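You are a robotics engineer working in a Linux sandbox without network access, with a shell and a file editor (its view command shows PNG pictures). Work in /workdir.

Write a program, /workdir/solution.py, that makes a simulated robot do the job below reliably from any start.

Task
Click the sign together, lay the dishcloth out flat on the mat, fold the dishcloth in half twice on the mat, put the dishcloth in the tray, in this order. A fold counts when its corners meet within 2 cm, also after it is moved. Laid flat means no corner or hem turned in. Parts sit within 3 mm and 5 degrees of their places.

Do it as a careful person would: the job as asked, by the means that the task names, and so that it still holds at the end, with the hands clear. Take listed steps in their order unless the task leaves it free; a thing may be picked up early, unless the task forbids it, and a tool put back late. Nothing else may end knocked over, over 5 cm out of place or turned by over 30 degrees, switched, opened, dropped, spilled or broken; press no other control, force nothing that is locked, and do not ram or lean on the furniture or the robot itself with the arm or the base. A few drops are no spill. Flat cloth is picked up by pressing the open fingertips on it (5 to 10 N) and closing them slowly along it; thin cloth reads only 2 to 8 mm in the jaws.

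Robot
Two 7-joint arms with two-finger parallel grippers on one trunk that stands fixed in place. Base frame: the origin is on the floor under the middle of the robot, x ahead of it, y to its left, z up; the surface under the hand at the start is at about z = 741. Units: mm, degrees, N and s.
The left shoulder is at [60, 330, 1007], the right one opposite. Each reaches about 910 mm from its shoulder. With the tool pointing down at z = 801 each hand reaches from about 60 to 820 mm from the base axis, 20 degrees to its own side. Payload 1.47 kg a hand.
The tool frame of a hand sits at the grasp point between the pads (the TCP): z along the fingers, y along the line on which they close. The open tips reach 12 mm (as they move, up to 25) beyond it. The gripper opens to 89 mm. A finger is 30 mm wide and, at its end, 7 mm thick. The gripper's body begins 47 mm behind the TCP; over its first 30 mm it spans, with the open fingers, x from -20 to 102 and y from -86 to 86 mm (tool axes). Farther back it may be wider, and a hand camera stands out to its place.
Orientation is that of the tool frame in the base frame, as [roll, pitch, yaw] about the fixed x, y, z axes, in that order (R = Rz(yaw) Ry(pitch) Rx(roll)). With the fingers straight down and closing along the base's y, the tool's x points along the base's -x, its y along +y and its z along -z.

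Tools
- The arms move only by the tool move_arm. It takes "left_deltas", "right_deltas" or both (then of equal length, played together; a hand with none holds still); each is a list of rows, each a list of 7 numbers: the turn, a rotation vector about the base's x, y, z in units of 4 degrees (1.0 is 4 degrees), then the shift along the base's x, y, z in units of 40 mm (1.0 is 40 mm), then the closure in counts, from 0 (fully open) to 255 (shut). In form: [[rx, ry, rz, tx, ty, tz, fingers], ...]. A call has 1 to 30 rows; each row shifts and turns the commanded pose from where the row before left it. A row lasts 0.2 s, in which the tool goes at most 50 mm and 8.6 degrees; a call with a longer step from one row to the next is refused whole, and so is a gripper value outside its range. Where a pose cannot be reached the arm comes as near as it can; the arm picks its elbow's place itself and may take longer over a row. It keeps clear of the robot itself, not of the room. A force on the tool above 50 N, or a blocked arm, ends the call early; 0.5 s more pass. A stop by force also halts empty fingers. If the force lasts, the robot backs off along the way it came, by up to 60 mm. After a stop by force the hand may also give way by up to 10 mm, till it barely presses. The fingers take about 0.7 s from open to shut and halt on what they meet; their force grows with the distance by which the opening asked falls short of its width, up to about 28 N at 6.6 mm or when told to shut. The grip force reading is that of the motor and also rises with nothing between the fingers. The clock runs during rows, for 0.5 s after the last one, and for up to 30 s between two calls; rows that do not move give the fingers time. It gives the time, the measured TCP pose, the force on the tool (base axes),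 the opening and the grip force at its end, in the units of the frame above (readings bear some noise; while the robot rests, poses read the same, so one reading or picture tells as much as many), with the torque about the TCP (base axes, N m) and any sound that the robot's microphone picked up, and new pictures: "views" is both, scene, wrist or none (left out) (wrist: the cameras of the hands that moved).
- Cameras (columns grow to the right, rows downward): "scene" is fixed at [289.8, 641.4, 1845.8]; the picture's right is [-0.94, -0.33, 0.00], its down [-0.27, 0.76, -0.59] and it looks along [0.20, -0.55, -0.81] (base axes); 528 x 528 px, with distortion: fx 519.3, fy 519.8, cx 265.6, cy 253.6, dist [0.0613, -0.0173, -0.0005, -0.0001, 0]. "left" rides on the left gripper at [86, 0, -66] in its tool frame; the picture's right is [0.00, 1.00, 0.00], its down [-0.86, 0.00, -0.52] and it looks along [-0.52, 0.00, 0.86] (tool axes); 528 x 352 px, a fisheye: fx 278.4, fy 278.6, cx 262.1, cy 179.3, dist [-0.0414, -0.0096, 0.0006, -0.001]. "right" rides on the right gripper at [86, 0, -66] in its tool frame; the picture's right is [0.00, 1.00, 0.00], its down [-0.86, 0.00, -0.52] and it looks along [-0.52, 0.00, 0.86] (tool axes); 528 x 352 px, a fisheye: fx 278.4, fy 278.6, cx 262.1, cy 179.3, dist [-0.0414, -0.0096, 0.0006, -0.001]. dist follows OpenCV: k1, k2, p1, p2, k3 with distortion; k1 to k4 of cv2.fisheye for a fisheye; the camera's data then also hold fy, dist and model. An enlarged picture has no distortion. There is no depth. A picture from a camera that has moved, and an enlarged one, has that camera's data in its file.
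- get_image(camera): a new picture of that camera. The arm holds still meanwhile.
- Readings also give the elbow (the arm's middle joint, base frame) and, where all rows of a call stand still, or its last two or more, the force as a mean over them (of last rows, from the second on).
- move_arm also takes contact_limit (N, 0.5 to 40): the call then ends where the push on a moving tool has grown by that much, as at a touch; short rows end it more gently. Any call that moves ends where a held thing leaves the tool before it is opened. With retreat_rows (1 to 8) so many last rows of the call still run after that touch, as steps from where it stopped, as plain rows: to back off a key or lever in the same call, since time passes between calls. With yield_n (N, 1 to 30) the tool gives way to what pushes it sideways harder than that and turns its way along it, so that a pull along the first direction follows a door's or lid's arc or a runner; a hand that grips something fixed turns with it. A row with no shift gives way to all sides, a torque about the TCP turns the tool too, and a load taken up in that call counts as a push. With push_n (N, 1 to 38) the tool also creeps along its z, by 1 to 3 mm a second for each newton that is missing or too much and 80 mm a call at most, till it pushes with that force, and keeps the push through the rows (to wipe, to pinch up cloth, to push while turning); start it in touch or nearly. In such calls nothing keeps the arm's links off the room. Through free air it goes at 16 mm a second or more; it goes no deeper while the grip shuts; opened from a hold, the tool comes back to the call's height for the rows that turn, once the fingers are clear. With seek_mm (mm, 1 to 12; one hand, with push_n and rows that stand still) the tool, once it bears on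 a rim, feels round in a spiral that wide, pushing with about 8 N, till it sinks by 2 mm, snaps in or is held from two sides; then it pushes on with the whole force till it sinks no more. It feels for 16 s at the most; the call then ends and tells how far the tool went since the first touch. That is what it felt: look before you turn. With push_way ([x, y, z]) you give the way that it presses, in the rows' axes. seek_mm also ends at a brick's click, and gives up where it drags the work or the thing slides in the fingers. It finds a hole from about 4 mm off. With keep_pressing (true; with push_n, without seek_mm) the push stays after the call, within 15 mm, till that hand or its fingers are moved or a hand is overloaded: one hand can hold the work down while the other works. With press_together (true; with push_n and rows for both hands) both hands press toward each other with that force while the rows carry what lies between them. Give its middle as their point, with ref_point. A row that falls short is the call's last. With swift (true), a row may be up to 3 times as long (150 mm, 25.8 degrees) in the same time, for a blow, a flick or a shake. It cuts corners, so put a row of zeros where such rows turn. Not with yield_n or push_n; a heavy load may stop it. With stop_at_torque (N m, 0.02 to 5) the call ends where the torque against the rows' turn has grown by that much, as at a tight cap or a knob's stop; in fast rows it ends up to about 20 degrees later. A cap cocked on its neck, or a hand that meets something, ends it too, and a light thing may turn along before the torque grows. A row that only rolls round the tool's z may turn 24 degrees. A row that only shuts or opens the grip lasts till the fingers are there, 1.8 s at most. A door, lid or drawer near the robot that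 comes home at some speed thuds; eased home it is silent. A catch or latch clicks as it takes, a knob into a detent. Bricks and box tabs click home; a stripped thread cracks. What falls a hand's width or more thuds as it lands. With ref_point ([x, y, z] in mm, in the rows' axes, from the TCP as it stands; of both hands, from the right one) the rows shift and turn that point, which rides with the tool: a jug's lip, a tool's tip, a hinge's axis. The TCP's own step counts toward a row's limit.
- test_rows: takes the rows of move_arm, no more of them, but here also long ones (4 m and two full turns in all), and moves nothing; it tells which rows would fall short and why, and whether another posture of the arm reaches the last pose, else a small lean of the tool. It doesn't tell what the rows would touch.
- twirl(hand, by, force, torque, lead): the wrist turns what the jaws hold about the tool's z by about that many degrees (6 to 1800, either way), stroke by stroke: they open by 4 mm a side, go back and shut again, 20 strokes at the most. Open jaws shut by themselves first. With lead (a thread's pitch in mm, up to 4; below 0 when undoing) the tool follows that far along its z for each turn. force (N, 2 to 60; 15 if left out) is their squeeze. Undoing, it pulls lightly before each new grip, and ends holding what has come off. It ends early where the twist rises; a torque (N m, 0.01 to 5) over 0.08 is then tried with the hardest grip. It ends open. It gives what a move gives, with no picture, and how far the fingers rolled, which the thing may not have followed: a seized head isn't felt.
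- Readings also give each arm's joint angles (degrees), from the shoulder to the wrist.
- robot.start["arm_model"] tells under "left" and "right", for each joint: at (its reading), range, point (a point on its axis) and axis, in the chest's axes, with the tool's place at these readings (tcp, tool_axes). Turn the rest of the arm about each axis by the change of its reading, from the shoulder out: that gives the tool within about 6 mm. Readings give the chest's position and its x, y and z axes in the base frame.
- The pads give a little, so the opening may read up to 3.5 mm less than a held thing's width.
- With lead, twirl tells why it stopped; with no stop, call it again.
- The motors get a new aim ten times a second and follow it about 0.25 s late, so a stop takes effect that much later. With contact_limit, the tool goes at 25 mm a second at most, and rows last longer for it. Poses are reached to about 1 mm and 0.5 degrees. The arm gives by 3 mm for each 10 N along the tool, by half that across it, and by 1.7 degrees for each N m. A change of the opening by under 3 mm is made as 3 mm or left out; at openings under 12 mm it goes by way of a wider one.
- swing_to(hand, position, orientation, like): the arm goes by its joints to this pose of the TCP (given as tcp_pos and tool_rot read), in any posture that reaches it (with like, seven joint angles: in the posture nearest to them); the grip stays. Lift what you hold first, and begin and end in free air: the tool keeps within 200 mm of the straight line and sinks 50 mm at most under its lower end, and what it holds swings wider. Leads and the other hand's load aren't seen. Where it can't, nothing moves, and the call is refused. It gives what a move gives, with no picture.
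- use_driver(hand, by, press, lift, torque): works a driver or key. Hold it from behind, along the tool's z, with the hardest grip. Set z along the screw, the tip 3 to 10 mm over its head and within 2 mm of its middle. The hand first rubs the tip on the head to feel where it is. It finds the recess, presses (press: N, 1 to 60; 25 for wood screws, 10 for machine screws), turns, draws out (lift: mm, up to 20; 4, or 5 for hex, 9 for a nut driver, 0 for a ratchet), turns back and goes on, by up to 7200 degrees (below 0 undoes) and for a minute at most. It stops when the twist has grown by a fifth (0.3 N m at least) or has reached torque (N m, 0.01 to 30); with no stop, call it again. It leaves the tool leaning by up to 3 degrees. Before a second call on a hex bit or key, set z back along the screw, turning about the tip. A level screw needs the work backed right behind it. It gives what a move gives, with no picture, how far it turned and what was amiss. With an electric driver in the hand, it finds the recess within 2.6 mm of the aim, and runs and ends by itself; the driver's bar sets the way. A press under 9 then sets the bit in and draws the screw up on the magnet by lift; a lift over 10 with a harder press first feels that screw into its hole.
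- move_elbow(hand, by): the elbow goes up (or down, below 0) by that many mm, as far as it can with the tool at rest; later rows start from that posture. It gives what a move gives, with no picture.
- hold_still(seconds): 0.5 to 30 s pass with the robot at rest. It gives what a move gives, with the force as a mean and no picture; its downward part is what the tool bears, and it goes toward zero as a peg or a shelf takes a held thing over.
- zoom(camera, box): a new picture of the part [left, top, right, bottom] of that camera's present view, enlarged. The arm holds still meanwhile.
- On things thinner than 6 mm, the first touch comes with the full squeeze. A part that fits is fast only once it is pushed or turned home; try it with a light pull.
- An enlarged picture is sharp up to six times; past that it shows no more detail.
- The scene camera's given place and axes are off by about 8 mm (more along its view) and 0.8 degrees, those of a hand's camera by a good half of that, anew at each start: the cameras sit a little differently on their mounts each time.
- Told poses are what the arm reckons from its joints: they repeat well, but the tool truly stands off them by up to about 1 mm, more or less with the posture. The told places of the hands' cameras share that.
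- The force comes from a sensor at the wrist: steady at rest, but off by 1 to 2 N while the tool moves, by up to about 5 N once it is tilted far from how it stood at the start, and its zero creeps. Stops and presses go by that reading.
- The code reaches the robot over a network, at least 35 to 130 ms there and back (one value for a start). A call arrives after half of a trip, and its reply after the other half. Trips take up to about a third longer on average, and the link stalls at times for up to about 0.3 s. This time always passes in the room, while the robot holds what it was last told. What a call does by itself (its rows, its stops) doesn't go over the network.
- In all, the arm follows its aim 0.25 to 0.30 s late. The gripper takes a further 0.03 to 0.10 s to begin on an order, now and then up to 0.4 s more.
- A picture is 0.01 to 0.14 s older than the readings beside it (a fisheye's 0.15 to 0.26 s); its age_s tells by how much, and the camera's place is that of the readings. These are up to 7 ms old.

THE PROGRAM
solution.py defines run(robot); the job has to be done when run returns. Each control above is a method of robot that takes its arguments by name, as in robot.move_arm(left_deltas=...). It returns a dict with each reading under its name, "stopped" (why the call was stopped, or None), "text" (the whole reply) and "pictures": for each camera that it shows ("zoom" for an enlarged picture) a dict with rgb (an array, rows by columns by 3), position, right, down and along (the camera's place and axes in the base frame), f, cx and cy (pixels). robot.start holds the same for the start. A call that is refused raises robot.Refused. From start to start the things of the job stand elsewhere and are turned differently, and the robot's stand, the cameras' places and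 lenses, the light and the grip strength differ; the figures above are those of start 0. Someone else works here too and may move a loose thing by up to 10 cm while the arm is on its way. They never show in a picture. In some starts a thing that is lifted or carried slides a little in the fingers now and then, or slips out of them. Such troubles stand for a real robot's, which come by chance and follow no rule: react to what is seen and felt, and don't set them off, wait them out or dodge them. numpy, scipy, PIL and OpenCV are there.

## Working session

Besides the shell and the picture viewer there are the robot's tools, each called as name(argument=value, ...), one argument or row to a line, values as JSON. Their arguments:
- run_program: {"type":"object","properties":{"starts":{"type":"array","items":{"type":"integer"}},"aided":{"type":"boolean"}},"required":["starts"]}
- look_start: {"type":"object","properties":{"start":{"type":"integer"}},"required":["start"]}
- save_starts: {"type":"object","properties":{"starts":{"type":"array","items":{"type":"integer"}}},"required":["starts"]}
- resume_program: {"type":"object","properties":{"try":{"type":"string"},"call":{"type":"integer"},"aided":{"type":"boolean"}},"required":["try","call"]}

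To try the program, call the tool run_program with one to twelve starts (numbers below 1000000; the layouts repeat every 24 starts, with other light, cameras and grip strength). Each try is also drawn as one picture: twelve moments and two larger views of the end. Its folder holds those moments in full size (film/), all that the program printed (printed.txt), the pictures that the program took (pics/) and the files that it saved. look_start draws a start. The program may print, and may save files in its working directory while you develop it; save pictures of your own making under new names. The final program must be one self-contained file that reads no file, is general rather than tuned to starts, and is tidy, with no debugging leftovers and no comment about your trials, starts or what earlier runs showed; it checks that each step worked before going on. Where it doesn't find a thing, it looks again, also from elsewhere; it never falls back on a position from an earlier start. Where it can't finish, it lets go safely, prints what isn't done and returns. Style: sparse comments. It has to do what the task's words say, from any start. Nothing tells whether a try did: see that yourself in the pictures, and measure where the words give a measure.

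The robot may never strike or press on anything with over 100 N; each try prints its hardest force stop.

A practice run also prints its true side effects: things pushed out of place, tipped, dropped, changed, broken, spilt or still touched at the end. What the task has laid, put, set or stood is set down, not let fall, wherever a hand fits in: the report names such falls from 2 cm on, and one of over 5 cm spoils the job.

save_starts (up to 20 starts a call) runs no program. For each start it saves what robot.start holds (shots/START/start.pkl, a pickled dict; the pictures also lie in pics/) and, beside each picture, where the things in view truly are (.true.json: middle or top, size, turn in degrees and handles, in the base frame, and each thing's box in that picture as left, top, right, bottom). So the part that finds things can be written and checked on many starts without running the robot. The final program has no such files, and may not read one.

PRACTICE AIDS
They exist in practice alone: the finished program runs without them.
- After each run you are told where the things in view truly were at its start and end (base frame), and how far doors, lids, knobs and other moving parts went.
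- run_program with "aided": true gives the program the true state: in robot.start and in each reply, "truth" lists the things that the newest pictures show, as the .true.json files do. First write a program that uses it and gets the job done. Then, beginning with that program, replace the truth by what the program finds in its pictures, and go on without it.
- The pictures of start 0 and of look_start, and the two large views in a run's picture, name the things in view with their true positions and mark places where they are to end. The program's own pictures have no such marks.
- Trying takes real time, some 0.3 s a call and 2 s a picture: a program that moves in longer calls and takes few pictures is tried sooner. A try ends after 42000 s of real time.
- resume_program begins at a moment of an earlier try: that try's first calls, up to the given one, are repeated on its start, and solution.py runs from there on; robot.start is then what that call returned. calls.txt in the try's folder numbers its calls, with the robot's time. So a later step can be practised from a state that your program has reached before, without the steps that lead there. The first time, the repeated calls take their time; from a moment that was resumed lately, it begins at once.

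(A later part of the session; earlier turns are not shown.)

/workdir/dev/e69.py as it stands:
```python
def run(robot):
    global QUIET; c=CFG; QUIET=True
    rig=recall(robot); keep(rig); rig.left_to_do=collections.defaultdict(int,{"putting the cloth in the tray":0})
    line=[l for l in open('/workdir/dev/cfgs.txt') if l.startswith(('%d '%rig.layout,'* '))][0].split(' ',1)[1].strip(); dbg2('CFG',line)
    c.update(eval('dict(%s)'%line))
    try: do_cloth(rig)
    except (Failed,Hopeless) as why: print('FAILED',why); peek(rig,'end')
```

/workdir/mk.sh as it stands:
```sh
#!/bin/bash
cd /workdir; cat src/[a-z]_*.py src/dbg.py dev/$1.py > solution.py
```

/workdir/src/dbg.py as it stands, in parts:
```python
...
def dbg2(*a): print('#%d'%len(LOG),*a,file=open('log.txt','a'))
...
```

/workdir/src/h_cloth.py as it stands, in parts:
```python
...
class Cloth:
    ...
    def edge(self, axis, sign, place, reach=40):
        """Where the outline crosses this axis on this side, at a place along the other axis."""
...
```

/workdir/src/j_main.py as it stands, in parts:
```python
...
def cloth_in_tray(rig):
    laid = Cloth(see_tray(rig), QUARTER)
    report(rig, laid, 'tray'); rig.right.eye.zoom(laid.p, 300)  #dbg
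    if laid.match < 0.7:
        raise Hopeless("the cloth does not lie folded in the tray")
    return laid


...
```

```bash
cd /workdir
cat dev/v82.py dev/e69.py > dev/e83.py; cat >> dev/e83.py <<'E'
def check_tray(rig, attempt):
    c=cloth_in_tray(rig); dbg2('width %.1f'%(c.edge(1,1,75,30)-c.edge(1,-1,75,30)))
E
echo "* ct=10" > dev/cfgs.txt; ./mk.sh e83; cat tmp/c5.py; cat tmp/rect.py
```

```text
import sys,glob,numpy as np
for r in sys.argv[1:]:
  for d in sorted(glob.glob('/workdir/runs/%s_start*'%r)):
    try: L=[l.split()[1:] for l in open(d+'/log.txt')]
    except OSError: continue
    g=lambda k,n=None:[w for w in L if w and w[0]==k and (n is None or len(w)==n)]
    def t(f):
        try: return f()
        except (IndexError,ValueError,SyntaxError): return '-'
    F=lambda a:str(a).replace(' ','')
    lay=lambda k:[w for w in g(k,3) if w[2][0]=='y'][-1]
    Q=[w for w in g('quarter') if 'SPREAD' in w]; T=[w for w in g('tray') if 'SPREAD' in w]
    print(d.split('start')[-1],t(lambda:''.join(g('CFG')[0][1:]).replace('=','')),'sh',t(lambda:g('shear')[-1][1]),t(lambda:''.join(g('pinch')[-1][1:])),t(lambda:''.join([w for w in g('strip') if 'yaw' in w][-1][-2:])),t(lambda:g('far')[-1][1][0]),'p'+t(lambda:g('top')[-1][1]),'sc',' '.join('%.0f/%.0f'%(float(w[1]),float(w[2])) for w in g('scoop')),
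      'O',t(lambda:F(eval(lay('open')[1])[2])),'drag',t(lambda:int(lay('brushed')[2][1:])-int(lay('open')[2][1:])),'Q',t(lambda:F(eval(Q[0][-3])[1:])),t(lambda:Q[0][-1]),'>',t(lambda:Q[-1][-3]),t(lambda:Q[-1][-1]),'T',t(lambda:T[0][-3]),t(lambda:T[0][-1]),'ov',*[w[1] for w in g('over')],t(lambda:T[-1][-3]),t(lambda:T[-1][-1]),t(lambda:T[-1][1]))
from lib import *
import sys
run=sys.argv[1]; ims=[]
for d in sorted(glob.glob('/workdir/runs/%s_start*'%run)):
    fs=sorted(glob.glob(d+'/pics/*right.png'))[-2:]
    best=None
    for f in fs:
        v=picview(f,np.zeros(6)); c=shades(v); m=largest(cv2.morphologyEx(np.uint8(c[...,0]>0.3),cv2.MORPH_CLOSE,np.ones((25,25)))&(np.abs(np.indices(v.size).T[...,0]-264)<130)&(np.indices(v.size).T[...,1]<250))
        px=np.argwhere(m)[:,::-1].mean(0); s=norm(px-v.middle)
        if best is None or s<best[0]: best=s,v,v.onto(np.argwhere(m)[:,::-1],752)
    _,v,P=best; c=P.mean(0); S=2.5
    xs,ys=np.meshgrid(c[0]+100-np.arange(200*S)/S,c[1]+135-np.arange(100*S)/S,indexing='ij')
    im=cv2.remap(v.rgb,np.float32(v.project(np.dstack([xs,ys,xs*0+755]))),None,cv2.INTER_CUBIC).clip(0,255).astype(np.uint8).copy()
    cv2.line(im,(10,485),(10+int(20*S),485),(0,0,255),3); cv2.putText(im,d[-3:],(5,20),0,.7,(255,0,255),2); ims.append(im)
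save('a.png',ims,6,1500)
```

run_program(
  starts=[72,76,77,79,80,82,85,86,94,95,78,89],
  aided=true,
)

```text
start 72: the program ran to its end; ended at 410 s after 226 calls; force stops 0; side effects: none; picture: runs/209_start72/film.png
truly, at the start (base frame, mm): card frame middle [678.0, -317.0, 769.0], turned -164.0 degrees; offer card middle [693.0, 149.0, 778.0], turned -87.0 degrees; header clip middle [689.0, 272.0, 755.0], turned 82.0 degrees; sign post middle [685.0, -209.0, 749.0], turned 176.0 degrees; sign post middle [670.0, -111.0, 749.0], turned 98.0 degrees; dishcloth middle [458.0, 253.0, 739.0], its own corners [[316.0, 462.0, 741.0], [273.0, 199.0, 674.0], [592.0, 52.0, 742.0], [691.0, 315.0, 741.0]], 100% lying open; mat top [490.0, -100.0, 741.0], turned -90.0 degrees; show tray top [545.0, -543.0, 744.0], turned -80.0 degrees
truly, at the end (base frame, mm): card frame middle [678.0, -317.0, 769.0], turned -164.0 degrees; offer card middle [693.0, 149.0, 778.0], turned -87.0 degrees; header clip middle [689.0, 272.0, 755.0], turned 82.0 degrees; sign post middle [685.0, -211.0, 749.0], turned -94.0 degrees; sign post middle [670.0, -111.0, 749.0], turned 98.0 degrees; dishcloth middle [578.0, -532.0, 750.0], its own corners [[653.0, -451.0, 752.0], [625.0, -423.0, 755.0], [622.0, -424.0, 753.0], [625.0, -430.0, 745.0]], 29% lying open; mat top [490.0, -100.0, 741.0], turned -90.0 degrees; show tray top [545.0, -543.0, 744.0], turned -80.0 degrees; tray middle [545.0, -543.0, 771.0], turned -80.0 degrees
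Trying again: not all layers of the cloth were taken.

start 76: the program ran to its end; ended at 421 s after 231 calls; force stops 0; side effects: none; picture: runs/209_start76/film.png
truly, at the start (base frame, mm): card frame middle [619.0, -209.0, 769.0], turned 18.0 degrees; offer card middle [644.0, 78.0, 778.0], turned -92.0 degrees; header clip middle [706.0, 148.0, 755.0], turned 96.0 degrees; sign post middle [659.0, -328.0, 749.0], turned 115.0 degrees; sign post middle [742.0, -320.0, 749.0], turned -153.0 degrees; dishcloth middle [402.0, 270.0, 739.0], its own corners [[249.0, 472.0, 741.0], [223.0, 204.0, 671.0], [547.0, 77.0, 742.0], [631.0, 345.0, 741.0]], 100% lying open; mat top [440.0, -150.0, 741.0], turned -90.0 degrees; show tray top [490.0, -585.0, 744.0], turned -92.0 degrees
truly, at the end (base frame, mm): card frame middle [619.0, -209.0, 769.0], turned 18.0 degrees; offer card middle [644.0, 78.0, 778.0], turned -92.0 degrees; header clip middle [706.0, 148.0, 755.0], turned 96.0 degrees; sign post middle [659.0, -328.0, 749.0], turned 115.0 degrees; sign post middle [742.0, -320.0, 749.0], turned -153.0 degrees; dishcloth middle [413.0, -579.0, 750.0], its own corners [[477.0, -483.0, 755.0], [472.0, -481.0, 750.0], [472.0, -479.0, 748.0], [473.0, -482.0, 745.0]], 27% lying open; mat top [440.0, -150.0, 741.0], turned -90.0 degrees; show tray top [490.0, -585.0, 744.0], turned -92.0 degrees; tray middle [490.0, -585.0, 771.0], turned -92.0 degrees
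Trying again: not all layers of the cloth were taken.

start 77: the program ran to its end; ended at 277 s after 153 calls; force stops 0; side effects: none; picture: runs/209_start77/film.png
truly, at the start (base frame, mm): card frame middle [683.0, -55.0, 768.0], turned -178.0 degrees; offer card middle [697.0, 162.0, 778.0], turned -103.0 degrees; header clip middle [634.0, 251.0, 755.0], turned 95.0 degrees; sign post middle [738.0, -223.0, 749.0], turned 125.0 degrees; sign post middle [677.0, -166.0, 749.0], turned -86.0 degrees; dishcloth middle [400.0, 307.0, 739.0], its own corners [[221.0, 406.0, 675.0], [227.0, 132.0, 738.0], [622.0, 213.0, 741.0], [561.0, 488.0, 741.0]], 100% lying open; mat top [440.0, -50.0, 741.0], turned -90.0 degrees; show tray top [524.0, -487.0, 744.0], turned -81.0 degrees; sign foot middle [665.0, 50.0, 752.0], turned -90.0 degrees; card block middle [696.0, 162.0, 750.0], turned -103.0 degrees; tray middle [524.0, -487.0, 771.0], turned -81.0 degrees
truly, at the end (base frame, mm): card frame middle [683.0, -55.0, 768.0], turned -178.0 degrees; offer card middle [697.0, 162.0, 778.0], turned -103.0 degrees; header clip middle [634.0, 251.0, 755.0], turned 95.0 degrees; sign post middle [738.0, -223.0, 749.0], turned 125.0 degrees; sign post middle [677.0, -166.0, 749.0], turned -86.0 degrees; dishcloth middle [518.0, -493.0, 749.0], its own corners [[566.0, -387.0, 752.0], [566.0, -392.0, 749.0], [556.0, -380.0, 746.0], [559.0, -385.0, 745.0]], 27% lying open; mat top [440.0, -50.0, 741.0], turned -90.0 degrees; show tray top [524.0, -487.0, 744.0], turned -81.0 degrees; tray middle [524.0, -487.0, 771.0], turned -81.0 degrees

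start 79: the program ran to its end; ended at 298 s after 160 calls; force stops 0; side effects: none; picture: runs/209_start79/film.png
truly, at the start (base frame, mm): card frame middle [712.0, -244.0, 768.0], turned 175.0 degrees; offer card middle [581.0, 219.0, 778.0], turned -60.0 degrees; header clip middle [592.0, 334.0, 755.0], turned -137.0 degrees; sign post middle [651.0, -147.0, 749.0], turned -98.0 degrees; sign post middle [597.0, -94.0, 749.0], turned 95.0 degrees; dishcloth middle [361.0, 337.0, 739.0], its own corners [[212.0, 542.0, 741.0], [173.0, 276.0, 679.0], [502.0, 141.0, 742.0], [592.0, 407.0, 741.0]], 100% lying open; mat top [390.0, -50.0, 741.0], turned -90.0 degrees; show tray top [499.0, -434.0, 744.0], turned -95.0 degrees; card block middle [579.0, 218.0, 750.0], turned -60.0 degrees; sign foot middle [615.0, 50.0, 752.0], turned -90.0 degrees; leaflet middle [812.0, 90.0, 873.0], turned -90.0 degrees
truly, at the end (base frame, mm): card frame middle [712.0, -244.0, 768.0], turned 175.0 degrees; offer card middle [581.0, 219.0, 778.0], turned -60.0 degrees; header clip middle [586.0, 335.0, 755.0], turned -144.0 degrees; sign post middle [651.0, -147.0, 749.0], turned -98.0 degrees; sign post middle [597.0, -94.0, 749.0], turned 95.0 degrees; dishcloth middle [421.0, -439.0, 752.0], its own corners [[476.0, -338.0, 760.0], [472.0, -337.0, 748.0], [471.0, -336.0, 746.0], [475.0, -342.0, 745.0]], 25% lying open; mat top [390.0, -50.0, 741.0], turned -90.0 degrees; show tray top [499.0, -434.0, 744.0], turned -95.0 degrees; tray middle [499.0, -434.0, 771.0], turned -95.0 degrees

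start 80: the program ran to its end; ended at 371 s after 197 calls; force stops 0; side effects: none; picture: runs/209_start80/film.png
truly, at the start (base frame, mm): card frame middle [684.0, -127.0, 768.0], turned -114.0 degrees; offer card middle [679.0, 257.0, 778.0], turned -88.0 degrees; header clip middle [702.0, 403.0, 755.0], turned 6.0 degrees; sign post middle [610.0, 261.0, 749.0], turned -27.0 degrees; sign post middle [803.0, -183.0, 749.0], turned 130.0 degrees; dishcloth middle [409.0, 314.0, 740.0], its own corners [[273.0, 526.0, 741.0], [222.0, 265.0, 677.0], [545.0, 121.0, 742.0], [633.0, 347.0, 741.0]], 97% lying open; mat top [440.0, 0.0, 741.0], turned -90.0 degrees; show tray top [522.0, -421.0, 744.0], turned -87.0 degrees; card block middle [677.0, 256.0, 750.0], turned -88.0 degrees; sign foot middle [665.0, 100.0, 752.0], turned -90.0 degrees; tray middle [522.0, -421.0, 771.0], turned -87.0 degrees
truly, at the end (base frame, mm): card frame middle [684.0, -127.0, 768.0], turned -114.0 degrees; offer card middle [679.0, 257.0, 778.0], turned -88.0 degrees; header clip middle [702.0, 403.0, 755.0], turned 6.0 degrees; sign post middle [610.0, 261.0, 749.0], turned -27.0 degrees; sign post middle [803.0, -183.0, 749.0], turned 130.0 degrees; dishcloth middle [457.0, -433.0, 751.0], its own corners [[500.0, -322.0, 757.0], [499.0, -323.0, 747.0], [495.0, -325.0, 746.0], [500.0, -332.0, 745.0]], 26% lying open; mat top [440.0, 0.0, 741.0], turned -90.0 degrees; show tray top [522.0, -421.0, 744.0], turned -87.0 degrees; tray middle [522.0, -421.0, 771.0], turned -87.0 degrees

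start 82: the program ran to its end; ended at 286 s after 156 calls; force stops 0; side effects: none; picture: runs/209_start82/film.png
truly, at the start (base frame, mm): card frame middle [700.0, -240.0, 768.0], turned -79.0 degrees; offer card middle [743.0, 162.0, 778.0], turned -100.0 degrees; header clip middle [721.0, 269.0, 755.0], turned -3.0 degrees; sign post middle [676.0, -98.0, 750.0], turned -20.0 degrees; sign post middle [767.0, -70.0, 749.0], turned 109.0 degrees; dishcloth middle [461.0, 312.0, 740.0], its own corners [[267.0, 431.0, 698.0], [274.0, 153.0, 736.0], [673.0, 198.0, 741.0], [637.0, 477.0, 741.0]], 100% lying open; mat top [490.0, -50.0, 741.0], turned -90.0 degrees; show tray top [592.0, -472.0, 744.0], turned -91.0 degrees; sign foot middle [715.0, 50.0, 752.0], turned -90.0 degrees
truly, at the end (base frame, mm): card frame middle [700.0, -240.0, 768.0], turned -79.0 degrees; offer card middle [743.0, 162.0, 778.0], turned -100.0 degrees; header clip middle [721.0, 269.0, 755.0], turned -3.0 degrees; sign post middle [676.0, -98.0, 750.0], turned -20.0 degrees; sign post middle [767.0, -70.0, 749.0], turned 109.0 degrees; dishcloth middle [513.0, -473.0, 750.0], its own corners [[577.0, -377.0, 758.0], [566.0, -363.0, 756.0], [563.0, -372.0, 746.0], [568.0, -383.0, 745.0]], 26% lying open; mat top [490.0, -50.0, 741.0], turned -90.0 degrees; show tray top [592.0, -472.0, 744.0], turned -91.0 degrees; tray middle [592.0, -472.0, 771.0], turned -91.0 degrees

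start 85: the program ran to its end; ended at 274 s after 149 calls; force stops 0; side effects: none; picture: runs/209_start85/film.png
truly, at the start (base frame, mm): card frame middle [709.0, -202.0, 768.0], turned -128.0 degrees; offer card middle [615.0, 223.0, 778.0], turned -64.0 degrees; header clip middle [547.0, 405.0, 755.0], turned 57.0 degrees; sign post middle [599.0, -66.0, 775.0], turned -109.0 degrees; sign post middle [591.0, -142.0, 749.0], turned -141.0 degrees; dishcloth middle [373.0, 349.0, 742.0], its own corners [[222.0, 549.0, 741.0], [165.0, 282.0, 697.0], [521.0, 160.0, 742.0], [585.0, 426.0, 751.0]], 100% lying open; mat top [390.0, -50.0, 741.0], turned -90.0 degrees; show tray top [501.0, -437.0, 744.0], turned -84.0 degrees; card block middle [613.0, 223.0, 750.0], turned -64.0 degrees; sign foot middle [615.0, 50.0, 752.0], turned -90.0 degrees; tray middle [501.0, -437.0, 771.0], turned -84.0 degrees; leaflet middle [774.0, 87.0, 873.0], turned -91.0 degrees
truly, at the end (base frame, mm): card frame middle [709.0, -202.0, 768.0], turned -128.0 degrees; offer card middle [615.0, 223.0, 778.0], turned -64.0 degrees; header clip middle [547.0, 405.0, 755.0], turned 57.0 degrees; sign post middle [599.0, -66.0, 775.0], turned -109.0 degrees; sign post middle [591.0, -142.0, 749.0], turned -141.0 degrees; dishcloth middle [438.0, -444.0, 749.0], its own corners [[486.0, -339.0, 756.0], [481.0, -339.0, 748.0], [486.0, -338.0, 746.0], [491.0, -342.0, 745.0]], 27% lying open; mat top [390.0, -50.0, 741.0], turned -90.0 degrees; show tray top [501.0, -437.0, 744.0], turned -84.0 degrees; tray middle [501.0, -437.0, 772.0], turned -84.0 degrees

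start 86: the program ran to its end; ended at 324 s after 181 calls; force stops 0; side effects: none; picture: runs/209_start86/film.png
truly, at the start (base frame, mm): card frame middle [751.0, -263.0, 768.0], turned -141.0 degrees; offer card middle [763.0, 161.0, 778.0], turned -71.0 degrees; header clip middle [779.0, 326.0, 755.0], turned -79.0 degrees; sign post middle [690.0, 205.0, 749.0], turned -34.0 degrees; sign post middle [721.0, -60.0, 749.0], turned 54.0 degrees; dishcloth middle [510.0, 308.0, 739.0], its own corners [[378.0, 523.0, 741.0], [322.0, 264.0, 675.0], [637.0, 106.0, 742.0], [741.0, 358.0, 741.0]], 100% lying open; mat top [540.0, -50.0, 741.0], turned -90.0 degrees; show tray top [629.0, -493.0, 744.0], turned -84.0 degrees
truly, at the end (base frame, mm): card frame middle [751.0, -263.0, 768.0], turned -141.0 degrees; offer card middle [763.0, 161.0, 778.0], turned -71.0 degrees; header clip middle [781.0, 326.0, 755.0], turned -81.0 degrees; sign post middle [692.0, 205.0, 749.0], turned -35.0 degrees; sign post middle [721.0, -60.0, 749.0], turned 54.0 degrees; dishcloth middle [551.0, -512.0, 752.0], its own corners [[577.0, -387.0, 760.0], [590.0, -407.0, 746.0], [597.0, -419.0, 747.0], [601.0, -423.0, 745.0]], 26% lying open; mat top [540.0, -50.0, 741.0], turned -90.0 degrees; show tray top [629.0, -493.0, 744.0], turned -84.0 degrees; tray middle [629.0, -493.0, 771.0], turned -84.0 degrees

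start 94: the program ran to its end; ended at 306 s after 161 calls; force stops 0; side effects: none; picture: runs/209_start94/film.png
truly, at the start (base frame, mm): card frame middle [702.0, -204.0, 768.0], turned -170.0 degrees; offer card middle [639.0, 302.0, 778.0], turned -62.0 degrees; header clip middle [679.0, 409.0, 755.0], turned 107.0 degrees; sign post middle [761.0, -99.0, 749.0], turned -139.0 degrees; sign post middle [645.0, -81.0, 749.0], turned -127.0 degrees; dishcloth middle [405.0, 338.0, 739.0], its own corners [[227.0, 515.0, 731.0], [223.0, 237.0, 686.0], [576.0, 168.0, 742.0], [620.0, 446.0, 741.0]], 100% lying open; mat top [440.0, 0.0, 741.0], turned -90.0 degrees; show tray top [540.0, -423.0, 744.0], turned -98.0 degrees; card block middle [637.0, 301.0, 750.0], turned -62.0 degrees; tray middle [540.0, -423.0, 771.0], turned -98.0 degrees; sign foot middle [665.0, 100.0, 752.0], turned -90.0 degrees
truly, at the end (base frame, mm): card frame middle [702.0, -204.0, 768.0], turned -170.0 degrees; offer card middle [639.0, 302.0, 778.0], turned -62.0 degrees; header clip middle [679.0, 409.0, 755.0], turned 107.0 degrees; sign post middle [761.0, -99.0, 749.0], turned -139.0 degrees; sign post middle [645.0, -81.0, 749.0], turned -127.0 degrees; dishcloth middle [460.0, -420.0, 751.0], its own corners [[520.0, -322.0, 756.0], [514.0, -321.0, 748.0], [516.0, -315.0, 747.0], [518.0, -323.0, 745.0]], 26% lying open; mat top [440.0, 0.0, 741.0], turned -90.0 degrees; show tray top [540.0, -423.0, 744.0], turned -98.0 degrees; tray middle [540.0, -423.0, 771.0], turned -98.0 degrees

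start 95: the program ran to its end; ended at 288 s after 156 calls; force stops 0; side effects: none; picture: runs/209_start95/film.png
truly, at the start (base frame, mm): card frame middle [769.0, -265.0, 768.0], turned -172.0 degrees; offer card middle [757.0, 193.0, 778.0], turned -61.0 degrees; header clip middle [639.0, 404.0, 755.0], turned -21.0 degrees; sign post middle [698.0, -104.0, 749.0], turned 169.0 degrees; sign post middle [768.0, 85.0, 749.0], turned 62.0 degrees; dishcloth middle [460.0, 263.0, 740.0], its own corners [[267.0, 393.0, 703.0], [269.0, 113.0, 731.0], [666.0, 141.0, 741.0], [633.0, 399.0, 772.0]], 100% lying open; mat top [490.0, -50.0, 741.0], turned -90.0 degrees; show tray top [537.0, -486.0, 744.0], turned -103.0 degrees; tray middle [537.0, -486.0, 771.0], turned -103.0 degrees; card block middle [756.0, 192.0, 750.0], turned -61.0 degrees; sign foot middle [715.0, 50.0, 752.0], turned -90.0 degrees
truly, at the end (base frame, mm): card frame middle [769.0, -265.0, 768.0], turned -172.0 degrees; offer card middle [757.0, 193.0, 778.0], turned -61.0 degrees; header clip middle [639.0, 404.0, 755.0], turned -21.0 degrees; sign post middle [698.0, -104.0, 749.0], turned 169.0 degrees; sign post middle [768.0, 85.0, 749.0], turned 62.0 degrees; dishcloth middle [461.0, -471.0, 750.0], its own corners [[527.0, -377.0, 755.0], [525.0, -377.0, 752.0], [528.0, -375.0, 751.0], [529.0, -378.0, 745.0]], 26% lying open; mat top [490.0, -50.0, 741.0], turned -90.0 degrees; show tray top [537.0, -486.0, 744.0], turned -103.0 degrees; tray middle [537.0, -486.0, 771.0], turned -103.0 degrees

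start 78: the program ran to its end; ended at 305 s after 162 calls; force stops 0; side effects: none; picture: runs/209_start78/film.png
truly, at the start (base frame, mm): card frame middle [730.0, -184.0, 768.0], turned 11.0 degrees; offer card middle [705.0, 273.0, 778.0], turned -88.0 degrees; header clip middle [632.0, 271.0, 755.0], turned 58.0 degrees; sign post middle [732.0, 163.0, 749.0], turned -108.0 degrees; sign post middle [698.0, 32.0, 749.0], turned -12.0 degrees; dishcloth middle [421.0, 375.0, 740.0], its own corners [[241.0, 553.0, 741.0], [213.0, 275.0, 709.0], [593.0, 205.0, 742.0], [638.0, 483.0, 741.0]], 100% lying open; mat top [440.0, 50.0, 741.0], turned -90.0 degrees; show tray top [475.0, -394.0, 744.0], turned -90.0 degrees; tray middle [475.0, -394.0, 771.0], turned -90.0 degrees; sign foot middle [665.0, 150.0, 752.0], turned -90.0 degrees; card block middle [703.0, 273.0, 750.0], turned -88.0 degrees
truly, at the end (base frame, mm): card frame middle [730.0, -184.0, 768.0], turned 11.0 degrees; offer card middle [705.0, 273.0, 778.0], turned -88.0 degrees; header clip middle [632.0, 271.0, 755.0], turned 58.0 degrees; sign post middle [732.0, 163.0, 749.0], turned -108.0 degrees; sign post middle [698.0, 32.0, 749.0], turned -12.0 degrees; dishcloth middle [440.0, -395.0, 750.0], its own corners [[492.0, -294.0, 756.0], [490.0, -294.0, 748.0], [493.0, -290.0, 746.0], [495.0, -294.0, 745.0]], 27% lying open; mat top [440.0, 50.0, 741.0], turned -90.0 degrees; show tray top [475.0, -394.0, 744.0], turned -90.0 degrees; tray middle [475.0, -394.0, 771.0], turned -90.0 degrees

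start 89: the program ran to its end; ended at 282 s after 154 calls; force stops 0; side effects: none; picture: runs/209_start89/film.png
truly, at the start (base frame, mm): card frame middle [640.0, -146.0, 769.0], turned -168.0 degrees; offer card middle [687.0, 216.0, 778.0], turned -70.0 degrees; header clip middle [716.0, 326.0, 755.0], turned -90.0 degrees; sign post middle [650.0, -49.0, 749.0], turned 162.0 degrees; sign post middle [723.0, -103.0, 749.0], turned -98.0 degrees; dishcloth middle [384.0, 328.0, 736.0], its own corners [[230.0, 485.0, 689.0], [228.0, 206.0, 674.0], [569.0, 178.0, 742.0], [584.0, 459.0, 741.0]], 92% lying open; mat top [440.0, 0.0, 741.0], turned -90.0 degrees; show tray top [495.0, -425.0, 744.0], turned -99.0 degrees; tray middle [495.0, -425.0, 771.0], turned -99.0 degrees; card block middle [686.0, 216.0, 750.0], turned -70.0 degrees; sign foot middle [665.0, 100.0, 752.0], turned -90.0 degrees; leaflet middle [860.0, 113.0, 873.0], turned -88.0 degrees; stock carton middle [870.0, -520.0, 795.0], turned -90.0 degrees
truly, at the end (base frame, mm): card frame middle [640.0, -146.0, 769.0], turned -168.0 degrees; offer card middle [687.0, 216.0, 778.0], turned -70.0 degrees; header clip middle [716.0, 326.0, 755.0], turned -90.0 degrees; sign post middle [650.0, -49.0, 749.0], turned 162.0 degrees; sign post middle [723.0, -103.0, 749.0], turned -98.0 degrees; dishcloth middle [416.0, -413.0, 750.0], its own corners [[490.0, -327.0, 757.0], [487.0, -322.0, 749.0], [487.0, -319.0, 747.0], [488.0, -324.0, 745.0]], 27% lying open; mat top [440.0, 0.0, 741.0], turned -90.0 degrees; show tray top [495.0, -425.0, 744.0], turned -99.0 degrees; tray middle [495.0, -425.0, 771.0], turned -99.0 degrees
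```

```bash
cd /workdir; cat > tmp/c6.py <<'E'
import sys,glob
for d in sorted(glob.glob('/workdir/runs/%s_start*'%sys.argv[1])):
    L=[l.split()[1:] for l in open(d+'/log.txt')]
    g=lambda k:[w for w in L if w and w[0]==k]
    def t(f):
        try: return f()
        except (IndexError,ValueError,SyntaxError): return '-'
    Q=[w for w in g('quarter') if 'SPREAD' in w]; T=[w for w in g('tray') if 'SPREAD' in w]
    print(d.split('start')[-1],t(lambda:''.join(g('CFG')[0][1:]).replace('=','')),t(lambda:g('far')[-1][1][0]),'p'+t(lambda:g('top')[-1][1]),t(lambda:g('camera')[-1][1][1:3]),' '.join('%s/%s'%(w[1],w[2]) for w in g('scoop')),'Q',t(lambda:Q[0][-1]),t(lambda:Q[1][-3]),t(lambda:Q[1][-1]),'S',t(lambda:g('s')[-1][1]),'T',t(lambda:T[0][-3]),t(lambda:T[0][-1]),t(lambda:T[-1][-1]),'w',*[w[1] for w in g('width')])
E
python3 tmp/c6.py 209; cd tmp; python3 rect.py 209
```

```text
72 ct10 r p0 1, 7.1/3.7 4.4/2.4 6.5/3.1 Q 19 [[0,-3,-2],[2,7,0],[9,0,9]] 15 S [[0,-2,-2],[1,4,1],[-12,-22,5]] T [[-2,-6,-8],[-3,0,2],[-26,-32,-1]] 41 41 w 148.3
76 ct10 r p4 1, 7.3/6.3 6.3/2.6 3.3/3.3 Q 17 [[0,-3,-2],[-2,2,1],[-3,6,3]] 11 S [[-1,-3,-2],[-3,2,1],[-10,-3,3]] T [[-1,-3,-3],[0,-2,2],[-5,-4,7]] 11 11 w 145.9
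77 ct10 r p0 1, 7.5/6.1 6.5/3.1 Q 14 [[1,-5,-2],[-3,-3,0],[-5,1,6]] 12 S [[1,-5,-2],[-4,-8,1],[-7,-7,7]] T [[-2,-6,-1],[-7,-14,3],[-8,-9,6]] 16 16 w 147.5
78 ct10 l p0 1, 6.0/5.6 3.2/3.2 Q 14 [[1,-5,-1],[-2,5,2],[-4,1,9]] 12 S [[1,-5,-2],[-3,-1,0],[-5,-6,8]] T [[-1,-4,-1],[4,-4,2],[2,-4,10]] 11 11 w 139.7
79 ct10 r p37 1, 8.1/6.3 3.3/3.3 Q 21 [[-2,-3,-1],[-2,4,1],[-3,4,11]] 14 S [[-2,-3,-1],[-1,2,1],[-5,-3,13]] T [[-3,-6,-1],[-1,-1,2],[-5,-3,14]] 16 16 w 136.4
80 ct10 r p0 1, 7.2/6.4 3.2/3.2 Q 19 [[0,-5,-1],[-4,4,2],[-4,5,8]] 14 S [[0,-5,-2],[-3,1,1],[-6,0,7]] T [[-3,-8,-1],[-4,1,1],[-6,2,11]] 16 16 w 139.8
82 ct10 r p1 1, 8.7/6.0 6.3/3.3 Q 24 [[0,-4,-2],[0,9,1],[1,5,9]] 14 S [[0,-4,-2],[1,9,1],[-6,-1,9]] T [[-4,-11,-1],[-4,9,10],[-13,-6,12]] 23 23 w 141.9
85 ct10 r p28 1, 8.1/6.0 3.6/3.6 Q 17 [[0,-4,-1],[-1,4,2],[-4,4,6]] 12 S [[-1,-4,-1],[-1,3,2],[-4,1,5]] T [[-4,-5,-1],[5,0,2],[0,-1,10]] 12 12 w 138.7
86 ct10 r p0 1, 7.8/4.7 3.7/3.1 Q 40 [[-1,-2,-1],[-2,11,1],[4,37,4]] 40 S [[-2,-1,-1],[-1,11,1],[10,36,4]] T [[-3,-5,-2],[3,14,-1],[9,37,13]] 46 46 w 133.7
89 ct10 l p7 1, 8.4/6.8 7.1/3.7 Q 17 [[0,-4,-2],[-1,5,1],[-1,1,9]] 12 S [[-1,-3,-2],[-1,1,1],[-2,-4,10]] T [[-2,-5,-2],[0,-3,2],[-4,-8,10]] 13 13 w 135.9
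94 ct10 r p6 1, 8.2/6.2 6.6/2.7 Q 22 [[0,-6,-1],[1,-1,2],[1,4,6]] 12 S [[0,-5,-1],[0,-4,2],[-5,-8,5]] T [[-1,-8,-2],[2,-6,1],[-4,-7,9]] 12 12 w 134.6
95 ct10 r p4 1, 8.4/6.8 3.7/3.7 Q 17 [[0,-5,-1],[-1,0,2],[2,1,7]] 10 S [[-1,-6,-1],[-1,-1,2],[1,-2,8]] T [[-1,-3,-6],[3,-2,1],[1,-2,4]] 10 10 w 132.5
```

View /workdir/tmp/a.png

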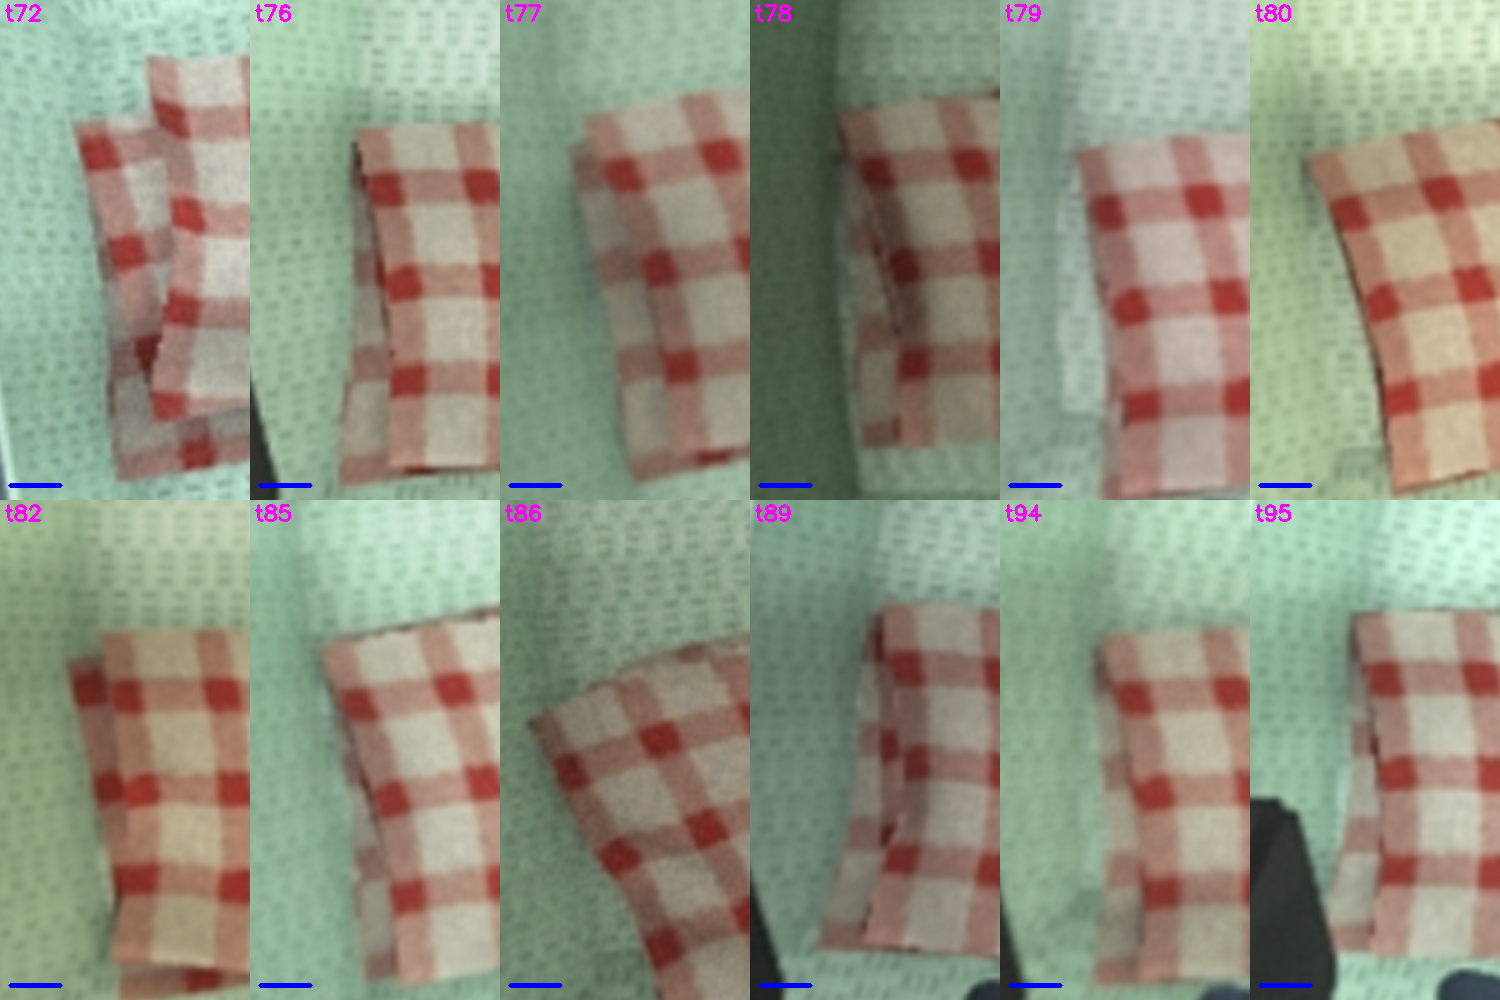

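```bash
cd /workdir; python3 - <<'E'
import glob,re
for d in sorted(glob.glob('/workdir/runs/[12]*_start*')):
    run=int(d.split('/')[-1][:3])
    if run<126: continue
    L=[]
    for f in ('log.txt','printed.txt'):
        try: L=[l.split()[1:] for l in open(d+'/'+f)]; break
        except OSError: pass
    sc=[(i,w) for i,w in enumerate(L) if w and w[0]=='scoop']
    iq=[i for i,w in enumerate(L) if w and w[0]=='quarter' and 'SPREAD' in w]
    T=[w for w in L if w and w[0]=='tray' and 'SPREAD' in w]
    if not iq or not T: continue
    sp=[w for i,w in sc if i>iq[0]]
    try:
        if sp and float(sp[0][2])<2.85: print(d.split('/')[-1],[tuple(w[1:3]) for w in sp],[L[i][-3] for i in iq[1::2] or iq],T[0][-3],T[0][-1])
    except (ValueError,IndexError): pass
E
```

```text
135_start74 [('2.8', '1.6'), ('2.1', '2.1')] ['[[0,-5,-2],[11,9,0],[8,6,8]]'] [[-2,-3,-9],[6,-1,5],[-38,-16,-31]] 59
135_start78 [('7.1', '2.8')] ['[[0,-5,-1],[5,6,1],[8,-1,16]]'] [[-2,-3,-6],[14,-1,3],[6,-6,-5]] 18
135_start79 [('6.3', '2.1')] ['[[-2,-2,-1],[7,8,1],[11,2,15]]'] [[-4,-3,-4],[7,1,5],[-13,-15,-8]] 29
151_start77 [('3.1', '2.7')] ['[[0,-5,-1],[1,0,2],[6,10,7]]'] [[-2,-4,-6],[3,0,1],[-8,-7,-7]] 16
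152_start75 [('3.3', '2.6'), ('6.9', '4.0')] ['[[0,-5,-1],[3,-1,2],[2,1,7]]', '[[-1,-4,-1],[2,-1,2],[0,1,8]]'] [[-3,-4,-9],[2,1,3],[-8,-3,1]] 14
152_start77 [('6.5', '2.0'), ('3.7', '2.4'), ('3.7', '3.1')] ['[[0,-5,-1],[2,-2,2],[2,0,4]]', '[[-1,-6,-1],[1,-2,2],[-6,-12,4]]', '[[0,-6,-1],[3,-1,2],[-6,-10,4]]'] [[3,1,-1],[8,1,2],[-6,-10,-8]] 20
152_start78 [('7.1', '2.8')] ['[[0,-5,-1],[1,2,1],[5,1,7]]'] [[-3,-2,-4],[3,-1,1],[-10,-8,-11]] 19
152_start79 [('6.0', '2.4'), ('6.9', '3.3')] ['[[-2,-2,-1],[4,2,2],[5,4,10]]', '[[-2,-2,-1],[4,2,1],[1,-5,11]]'] [[-3,-2,-3],[5,1,1],[-7,-6,0]] 14
152_start80 [('6.0', '2.4'), ('3.6', '3.2')] ['[[0,-6,-1],[1,-4,2],[-3,-1,8]]', '[[-1,-6,-1],[1,-4,2],[-6,-7,7]]'] [[2,1,-2],[7,1,1],[-3,-5,-7]] 14
152_start85 [('3.2', '2.3'), ('3.2', '2.9')] ['[[-1,-4,-1],[3,0,2],[4,1,11]]', '[[-1,-4,-1],[3,0,2],[4,-1,11]]'] [[-1,0,-3],[3,1,2],[-10,-5,-6]] 16
153_start75 [('2.6', '2.3'), ('6.3', '3.6')] ['[[-1,-4,-1],[5,2,2],[6,-4,12]]', '[[-2,-4,-1],[2,0,2],[1,-8,12]]'] [[-3,-2,-6],[7,2,0],[-6,-9,-7]] 18
153_start76 [('2.3', '2.3'), ('7.3', '3.3')] ['[[-1,0,-2],[0,0,1],[-2,4,4]]', '[[-1,0,-2],[-1,0,1],[-5,-4,3]]'] [[-4,0,-2],[3,-6,-6],[-4,-7,-9]] 12
153_start78 [('2.8', '2.4'), ('3.2', '2.8')] ['[[0,-5,-1],[2,1,2],[4,-3,10]]', '[[0,-6,-1],[1,-1,2],[2,-6,9]]'] [[2,0,-2],[6,-2,1],[-1,-9,-5]] 12
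153_start80 [('2.4', '2.4'), ('6.0', '3.2')] ['[[0,-5,-1],[3,-4,2],[2,-1,10]]', '[[-1,-5,-1],[3,-3,2],[-2,-8,11]]'] [[-2,-1,-5],[13,0,1],[-15,-8,-16]] 34
153_start94 [('6.6', '2.3'), ('8.6', '3.1')] ['[[-1,-6,-1],[6,-7,2],[9,-8,9]]', '[[-1,-5,-1],[5,-7,2],[7,-10,9]]'] [[-2,-2,-7],[7,-4,-5],[-7,-11,-16]] 20
153_start95 [('2.8', '2.5'), ('6.5', '2.5'), ('7.8', '2.8')] ['[[-1,-6,-1],[4,-3,2],[4,-1,8]]', '[[-1,-7,-1],[4,-3,2],[-1,-8,7]]', '[[-1,-6,-1],[4,-2,2],[-1,-7,7]]'] [[-2,-2,-4],[7,-1,0],[-14,-10,-14]] 27
155_start139 [('3.1', '2.8')] ['[[-1,-4,-1],[5,-3,2],[10,0,9]]'] [[-1,-3,-5],[4,0,2],[2,0,4]] 10
156_start86 [('3.1', '2.8')] ['[[1,-6,-2],[4,-2,1],[9,-3,6]]'] [[-5,-4,-1],[-1,-5,2],[-16,-1,3]] 16
158_start177 [('3.2', '2.8')] ['[[0,-4,-1],[4,0,2],[2,-6,9]]'] [[-2,-3,-6],[4,-4,-1],[-3,-8,-1]] 9
159_start76 [('2.3', '2.0'), ('3.6', '3.3')] ['[[-6,-5,-1],[-7,0,1],[-5,0,9]]', '[[-5,-4,-1],[-7,1,1],[-19,-15,7]]'] [[-3,-6,-1],[-12,2,5],[-42,-29,-1]] 51
159_start83 [('5.9', '2.8')] ['[[17,-2,0],[-2,1,1],[2,-2,8]]'] [[4,0,-3],[-1,-2,-1],[-4,-6,-3]] 11
162_start72 [('3.1', '2.7')] ['[[1,-3,-2],[9,5,1],[12,1,8]]'] [[-1,-4,-7],[6,-2,1],[-7,-11,-4]] 16
162_start77 [('5.4', '2.7')] ['[[0,-4,-1],[1,-1,2],[0,2,8]]'] [[-3,-2,-6],[0,-6,-6],[-16,-9,-11]] 21
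162_start80 [('3.2', '2.8')] ['[[0,-5,-1],[1,1,2],[3,-2,11]]'] [[-2,-6,-5],[1,-1,2],[0,-1,10]] 16
162_start82 [('6.0', '2.7')] ['[[0,-5,-1],[1,6,2],[-4,5,9]]'] [[-3,-5,-11],[-1,3,5],[-9,1,4]] 18
163_start73 [('6.5', '1.9'), ('4.0', '3.7')] ['[[0,-5,-2],[-6,3,1],[-9,0,11]]', '[[0,-6,-2],[-6,3,1],[-24,-12,8]]'] [[-1,-2,-4],[-6,2,3],[-21,-7,2]] 22
163_start78 [('6.9', '2.8')] ['[[-1,-5,-1],[-2,7,2],[-2,4,8]]'] [[-5,-10,-9],[-11,5,9],[-23,-4,1]] 24
163_start90 [('2.4', '2.0'), ('2.4', '2.4'), ('4.0', '3.6')] ['[[-2,-5,-1],[-1,5,1],[-5,-24,17]]', '[[-2,-5,-1],[-2,6,2],[-17,-28,19]]', '[[-2,-5,0],[-2,7,2],[-22,-32,21]]'] [[-2,-5,-1],[-4,3,3],[-32,-36,9]] 49
164_start77 [('2.7', '2.7')] ['[[0,-5,-1],[1,-2,2],[1,2,7]]'] [[-2,-4,-7],[-1,-6,-4],[-9,-8,-6]] 13
164_start94 [('5.9', '2.7')] ['[[0,-5,-1],[7,3,2],[4,-2,4]]'] [[-2,-3,-6],[7,-3,-3],[2,-4,-3]] 9
166_start77 [('3.1', '2.7')] ['[[0,-5,-1],[4,0,2],[7,-2,4]]'] [[-4,-5,-10],[5,-4,-4],[-5,-8,-10]] 14
167_start72 [('6.5', '2.7')] ['[[23,-4,0],[1,-5,2],[3,-7,10]]'] [[15,-2,-5],[0,-5,-3],[-11,-10,-10]] 28
167_start76 [('3.6', '2.6'), ('3.6', '3.3')] ['[[1,-4,-2],[4,1,1],[9,2,4]]', '[[1,-3,-2],[4,0,1],[6,-2,4]]'] [[-1,-7,-5],[2,-1,2],[-4,-6,4]] 10
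167_start77 [('7.1', '2.7')] ['[[-2,-6,-1],[0,9,1],[2,8,3]]'] [[-5,-10,-11],[-3,7,12],[-6,5,10]] 28
167_start78 [('6.9', '2.8')] ['[[1,-4,-2],[0,13,0],[6,8,4]]'] [[-4,-11,-3],[-6,6,12],[-8,1,8]] 23
167_start94 [('6.6', '2.0'), ('3.9', '3.5')] ['[[1,-5,-2],[7,6,1],[9,6,3]]', '[[2,-4,-2],[8,6,1],[-2,-8,2]]'] [[-1,-4,-7],[5,3,4],[-6,-6,-5]] 17
167_start95 [('6.8', '2.8')] ['[[1,-6,-1],[1,6,2],[-4,3,8]]'] [[-3,-6,-11],[-4,5,10],[-17,-1,0]] 23
168_start76 [('2.3', '2.3'), ('6.3', '3.3')] ['[[1,-2,-2],[-3,3,1],[3,5,2]]', '[[1,-1,-2],[-2,3,1],[-5,-6,3]]'] [[0,-3,-2],[0,-3,2],[-21,-23,2]] 31
168_start77 [('2.7', '2.4'), ('6.1', '2.7')] ['[[-1,-5,-1],[2,0,2],[5,-1,4]]', '[[-1,-5,-1],[2,-1,2],[-4,-11,4]]'] [[-2,-5,-4],[4,0,2],[-17,-19,-1]] 29
168_start79 [('7.2', '2.4'), ('6.9', '3.3')] ['[[0,-3,-2],[13,17,-2],[16,11,2]]', '[[1,-3,-2],[13,16,-2],[13,8,2]]'] [[-3,-8,-1],[8,10,0],[8,12,4]] 23
168_start89 [('2.5', '2.5'), ('2.5', '2.5'), ('9.3', '6.5')] ['[[1,-3,-1],[-2,22,-1],[6,26,6]]', '[[1,-4,-1],[-1,23,-2],[-9,8,5]]', '[[0,-4,-1],[0,23,-2],[-14,6,4]]'] [[-2,-7,-7],[1,15,29],[-50,-31,-4]] 76
176_start72 [('3.7', '2.7')] ['[[1,-4,-2],[7,5,0],[10,1,11]]'] [[-1,-5,-4],[4,-1,1],[-6,-11,7]] 15
176_start89 [('5.9', '2.8')] ['[[-1,-4,-1],[2,8,1],[3,3,9]]'] [[-1,-4,-2],[3,1,1],[-1,-4,8]] 10
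181_start249 [('6.8', '2.4'), ('3.5', '3.5')] ['[[-1,-4,-1],[3,1,2],[-1,5,8]]', '[[-1,-4,-1],[4,1,2],[-7,-6,6]]'] [[-1,-4,-3],[5,-1,1],[-3,-3,13]] 16
187_start254 [('4.5', '2.8')] ['[[0,-7,-1],[1,3,1],[2,0,5]]'] [[-1,-7,-2],[3,-4,2],[-8,-11,3]] 14
187_start257 [('5.2', '2.7')] ['[[0,-3,-2],[2,7,0],[1,1,11]]'] [[-2,-6,-1],[3,-1,2],[1,1,12]] 15
187_start260 [('3.1', '2.7')] ['[[-1,-4,-1],[3,0,1],[6,0,9]]'] [[-3,-3,-6],[1,-12,-1],[-1,-10,5]] 13
196_start274 [('6.2', '2.0'), ('5.9', '2.7')] ['[[0,-5,-2],[-1,2,1],[-4,3,7]]', '[[-1,-5,-1],[-2,0,2],[-17,-13,4]]'] [[-3,-8,-1],[3,-3,2],[-16,-14,-1]] 22
198_start80 [('6.8', '2.4'), ('3.2', '2.4'), ('4.4', '4.0')] ['[[2,-8,-1],[-2,2,2],[-2,-2,10]]', '[[2,-7,-1],[-1,0,2],[-6,-9,9]]', '[[2,-8,-1],[-3,-2,1],[-10,-15,7]]'] [[1,-5,-2],[-6,-11,1],[-16,-21,3]] 27
205_start77 [('3.1', '2.7')] ['[[1,-4,-2],[-1,-1,1],[0,-2,8]]'] [[-1,-7,-9],[-2,-8,-2],[-15,-19,2]] 24
206_start77 [('6.5', '2.7')] ['[[1,-4,-2],[-1,-1,1],[0,-2,8]]'] [[0,-6,-2],[-1,-5,2],[-4,-9,10]] 14
209_start72 [('4.4', '2.4'), ('6.5', '3.1')] ['[[0,-3,-2],[2,7,0],[9,0,9]]', '[[0,-2,-2],[2,6,1],[1,-10,7]]'] [[-2,-6,-8],[-3,0,2],[-26,-32,-1]] 41
209_start76 [('6.3', '2.6'), ('3.3', '3.3')] ['[[0,-3,-2],[-2,2,1],[-3,6,3]]', '[[0,-3,-2],[-2,2,1],[-8,-3,3]]'] [[-1,-3,-3],[0,-2,2],[-5,-4,7]] 11
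209_start94 [('6.6', '2.7')] ['[[0,-6,-1],[1,-1,2],[1,4,6]]'] [[-1,-8,-2],[2,-6,1],[-4,-7,9]] 12
```

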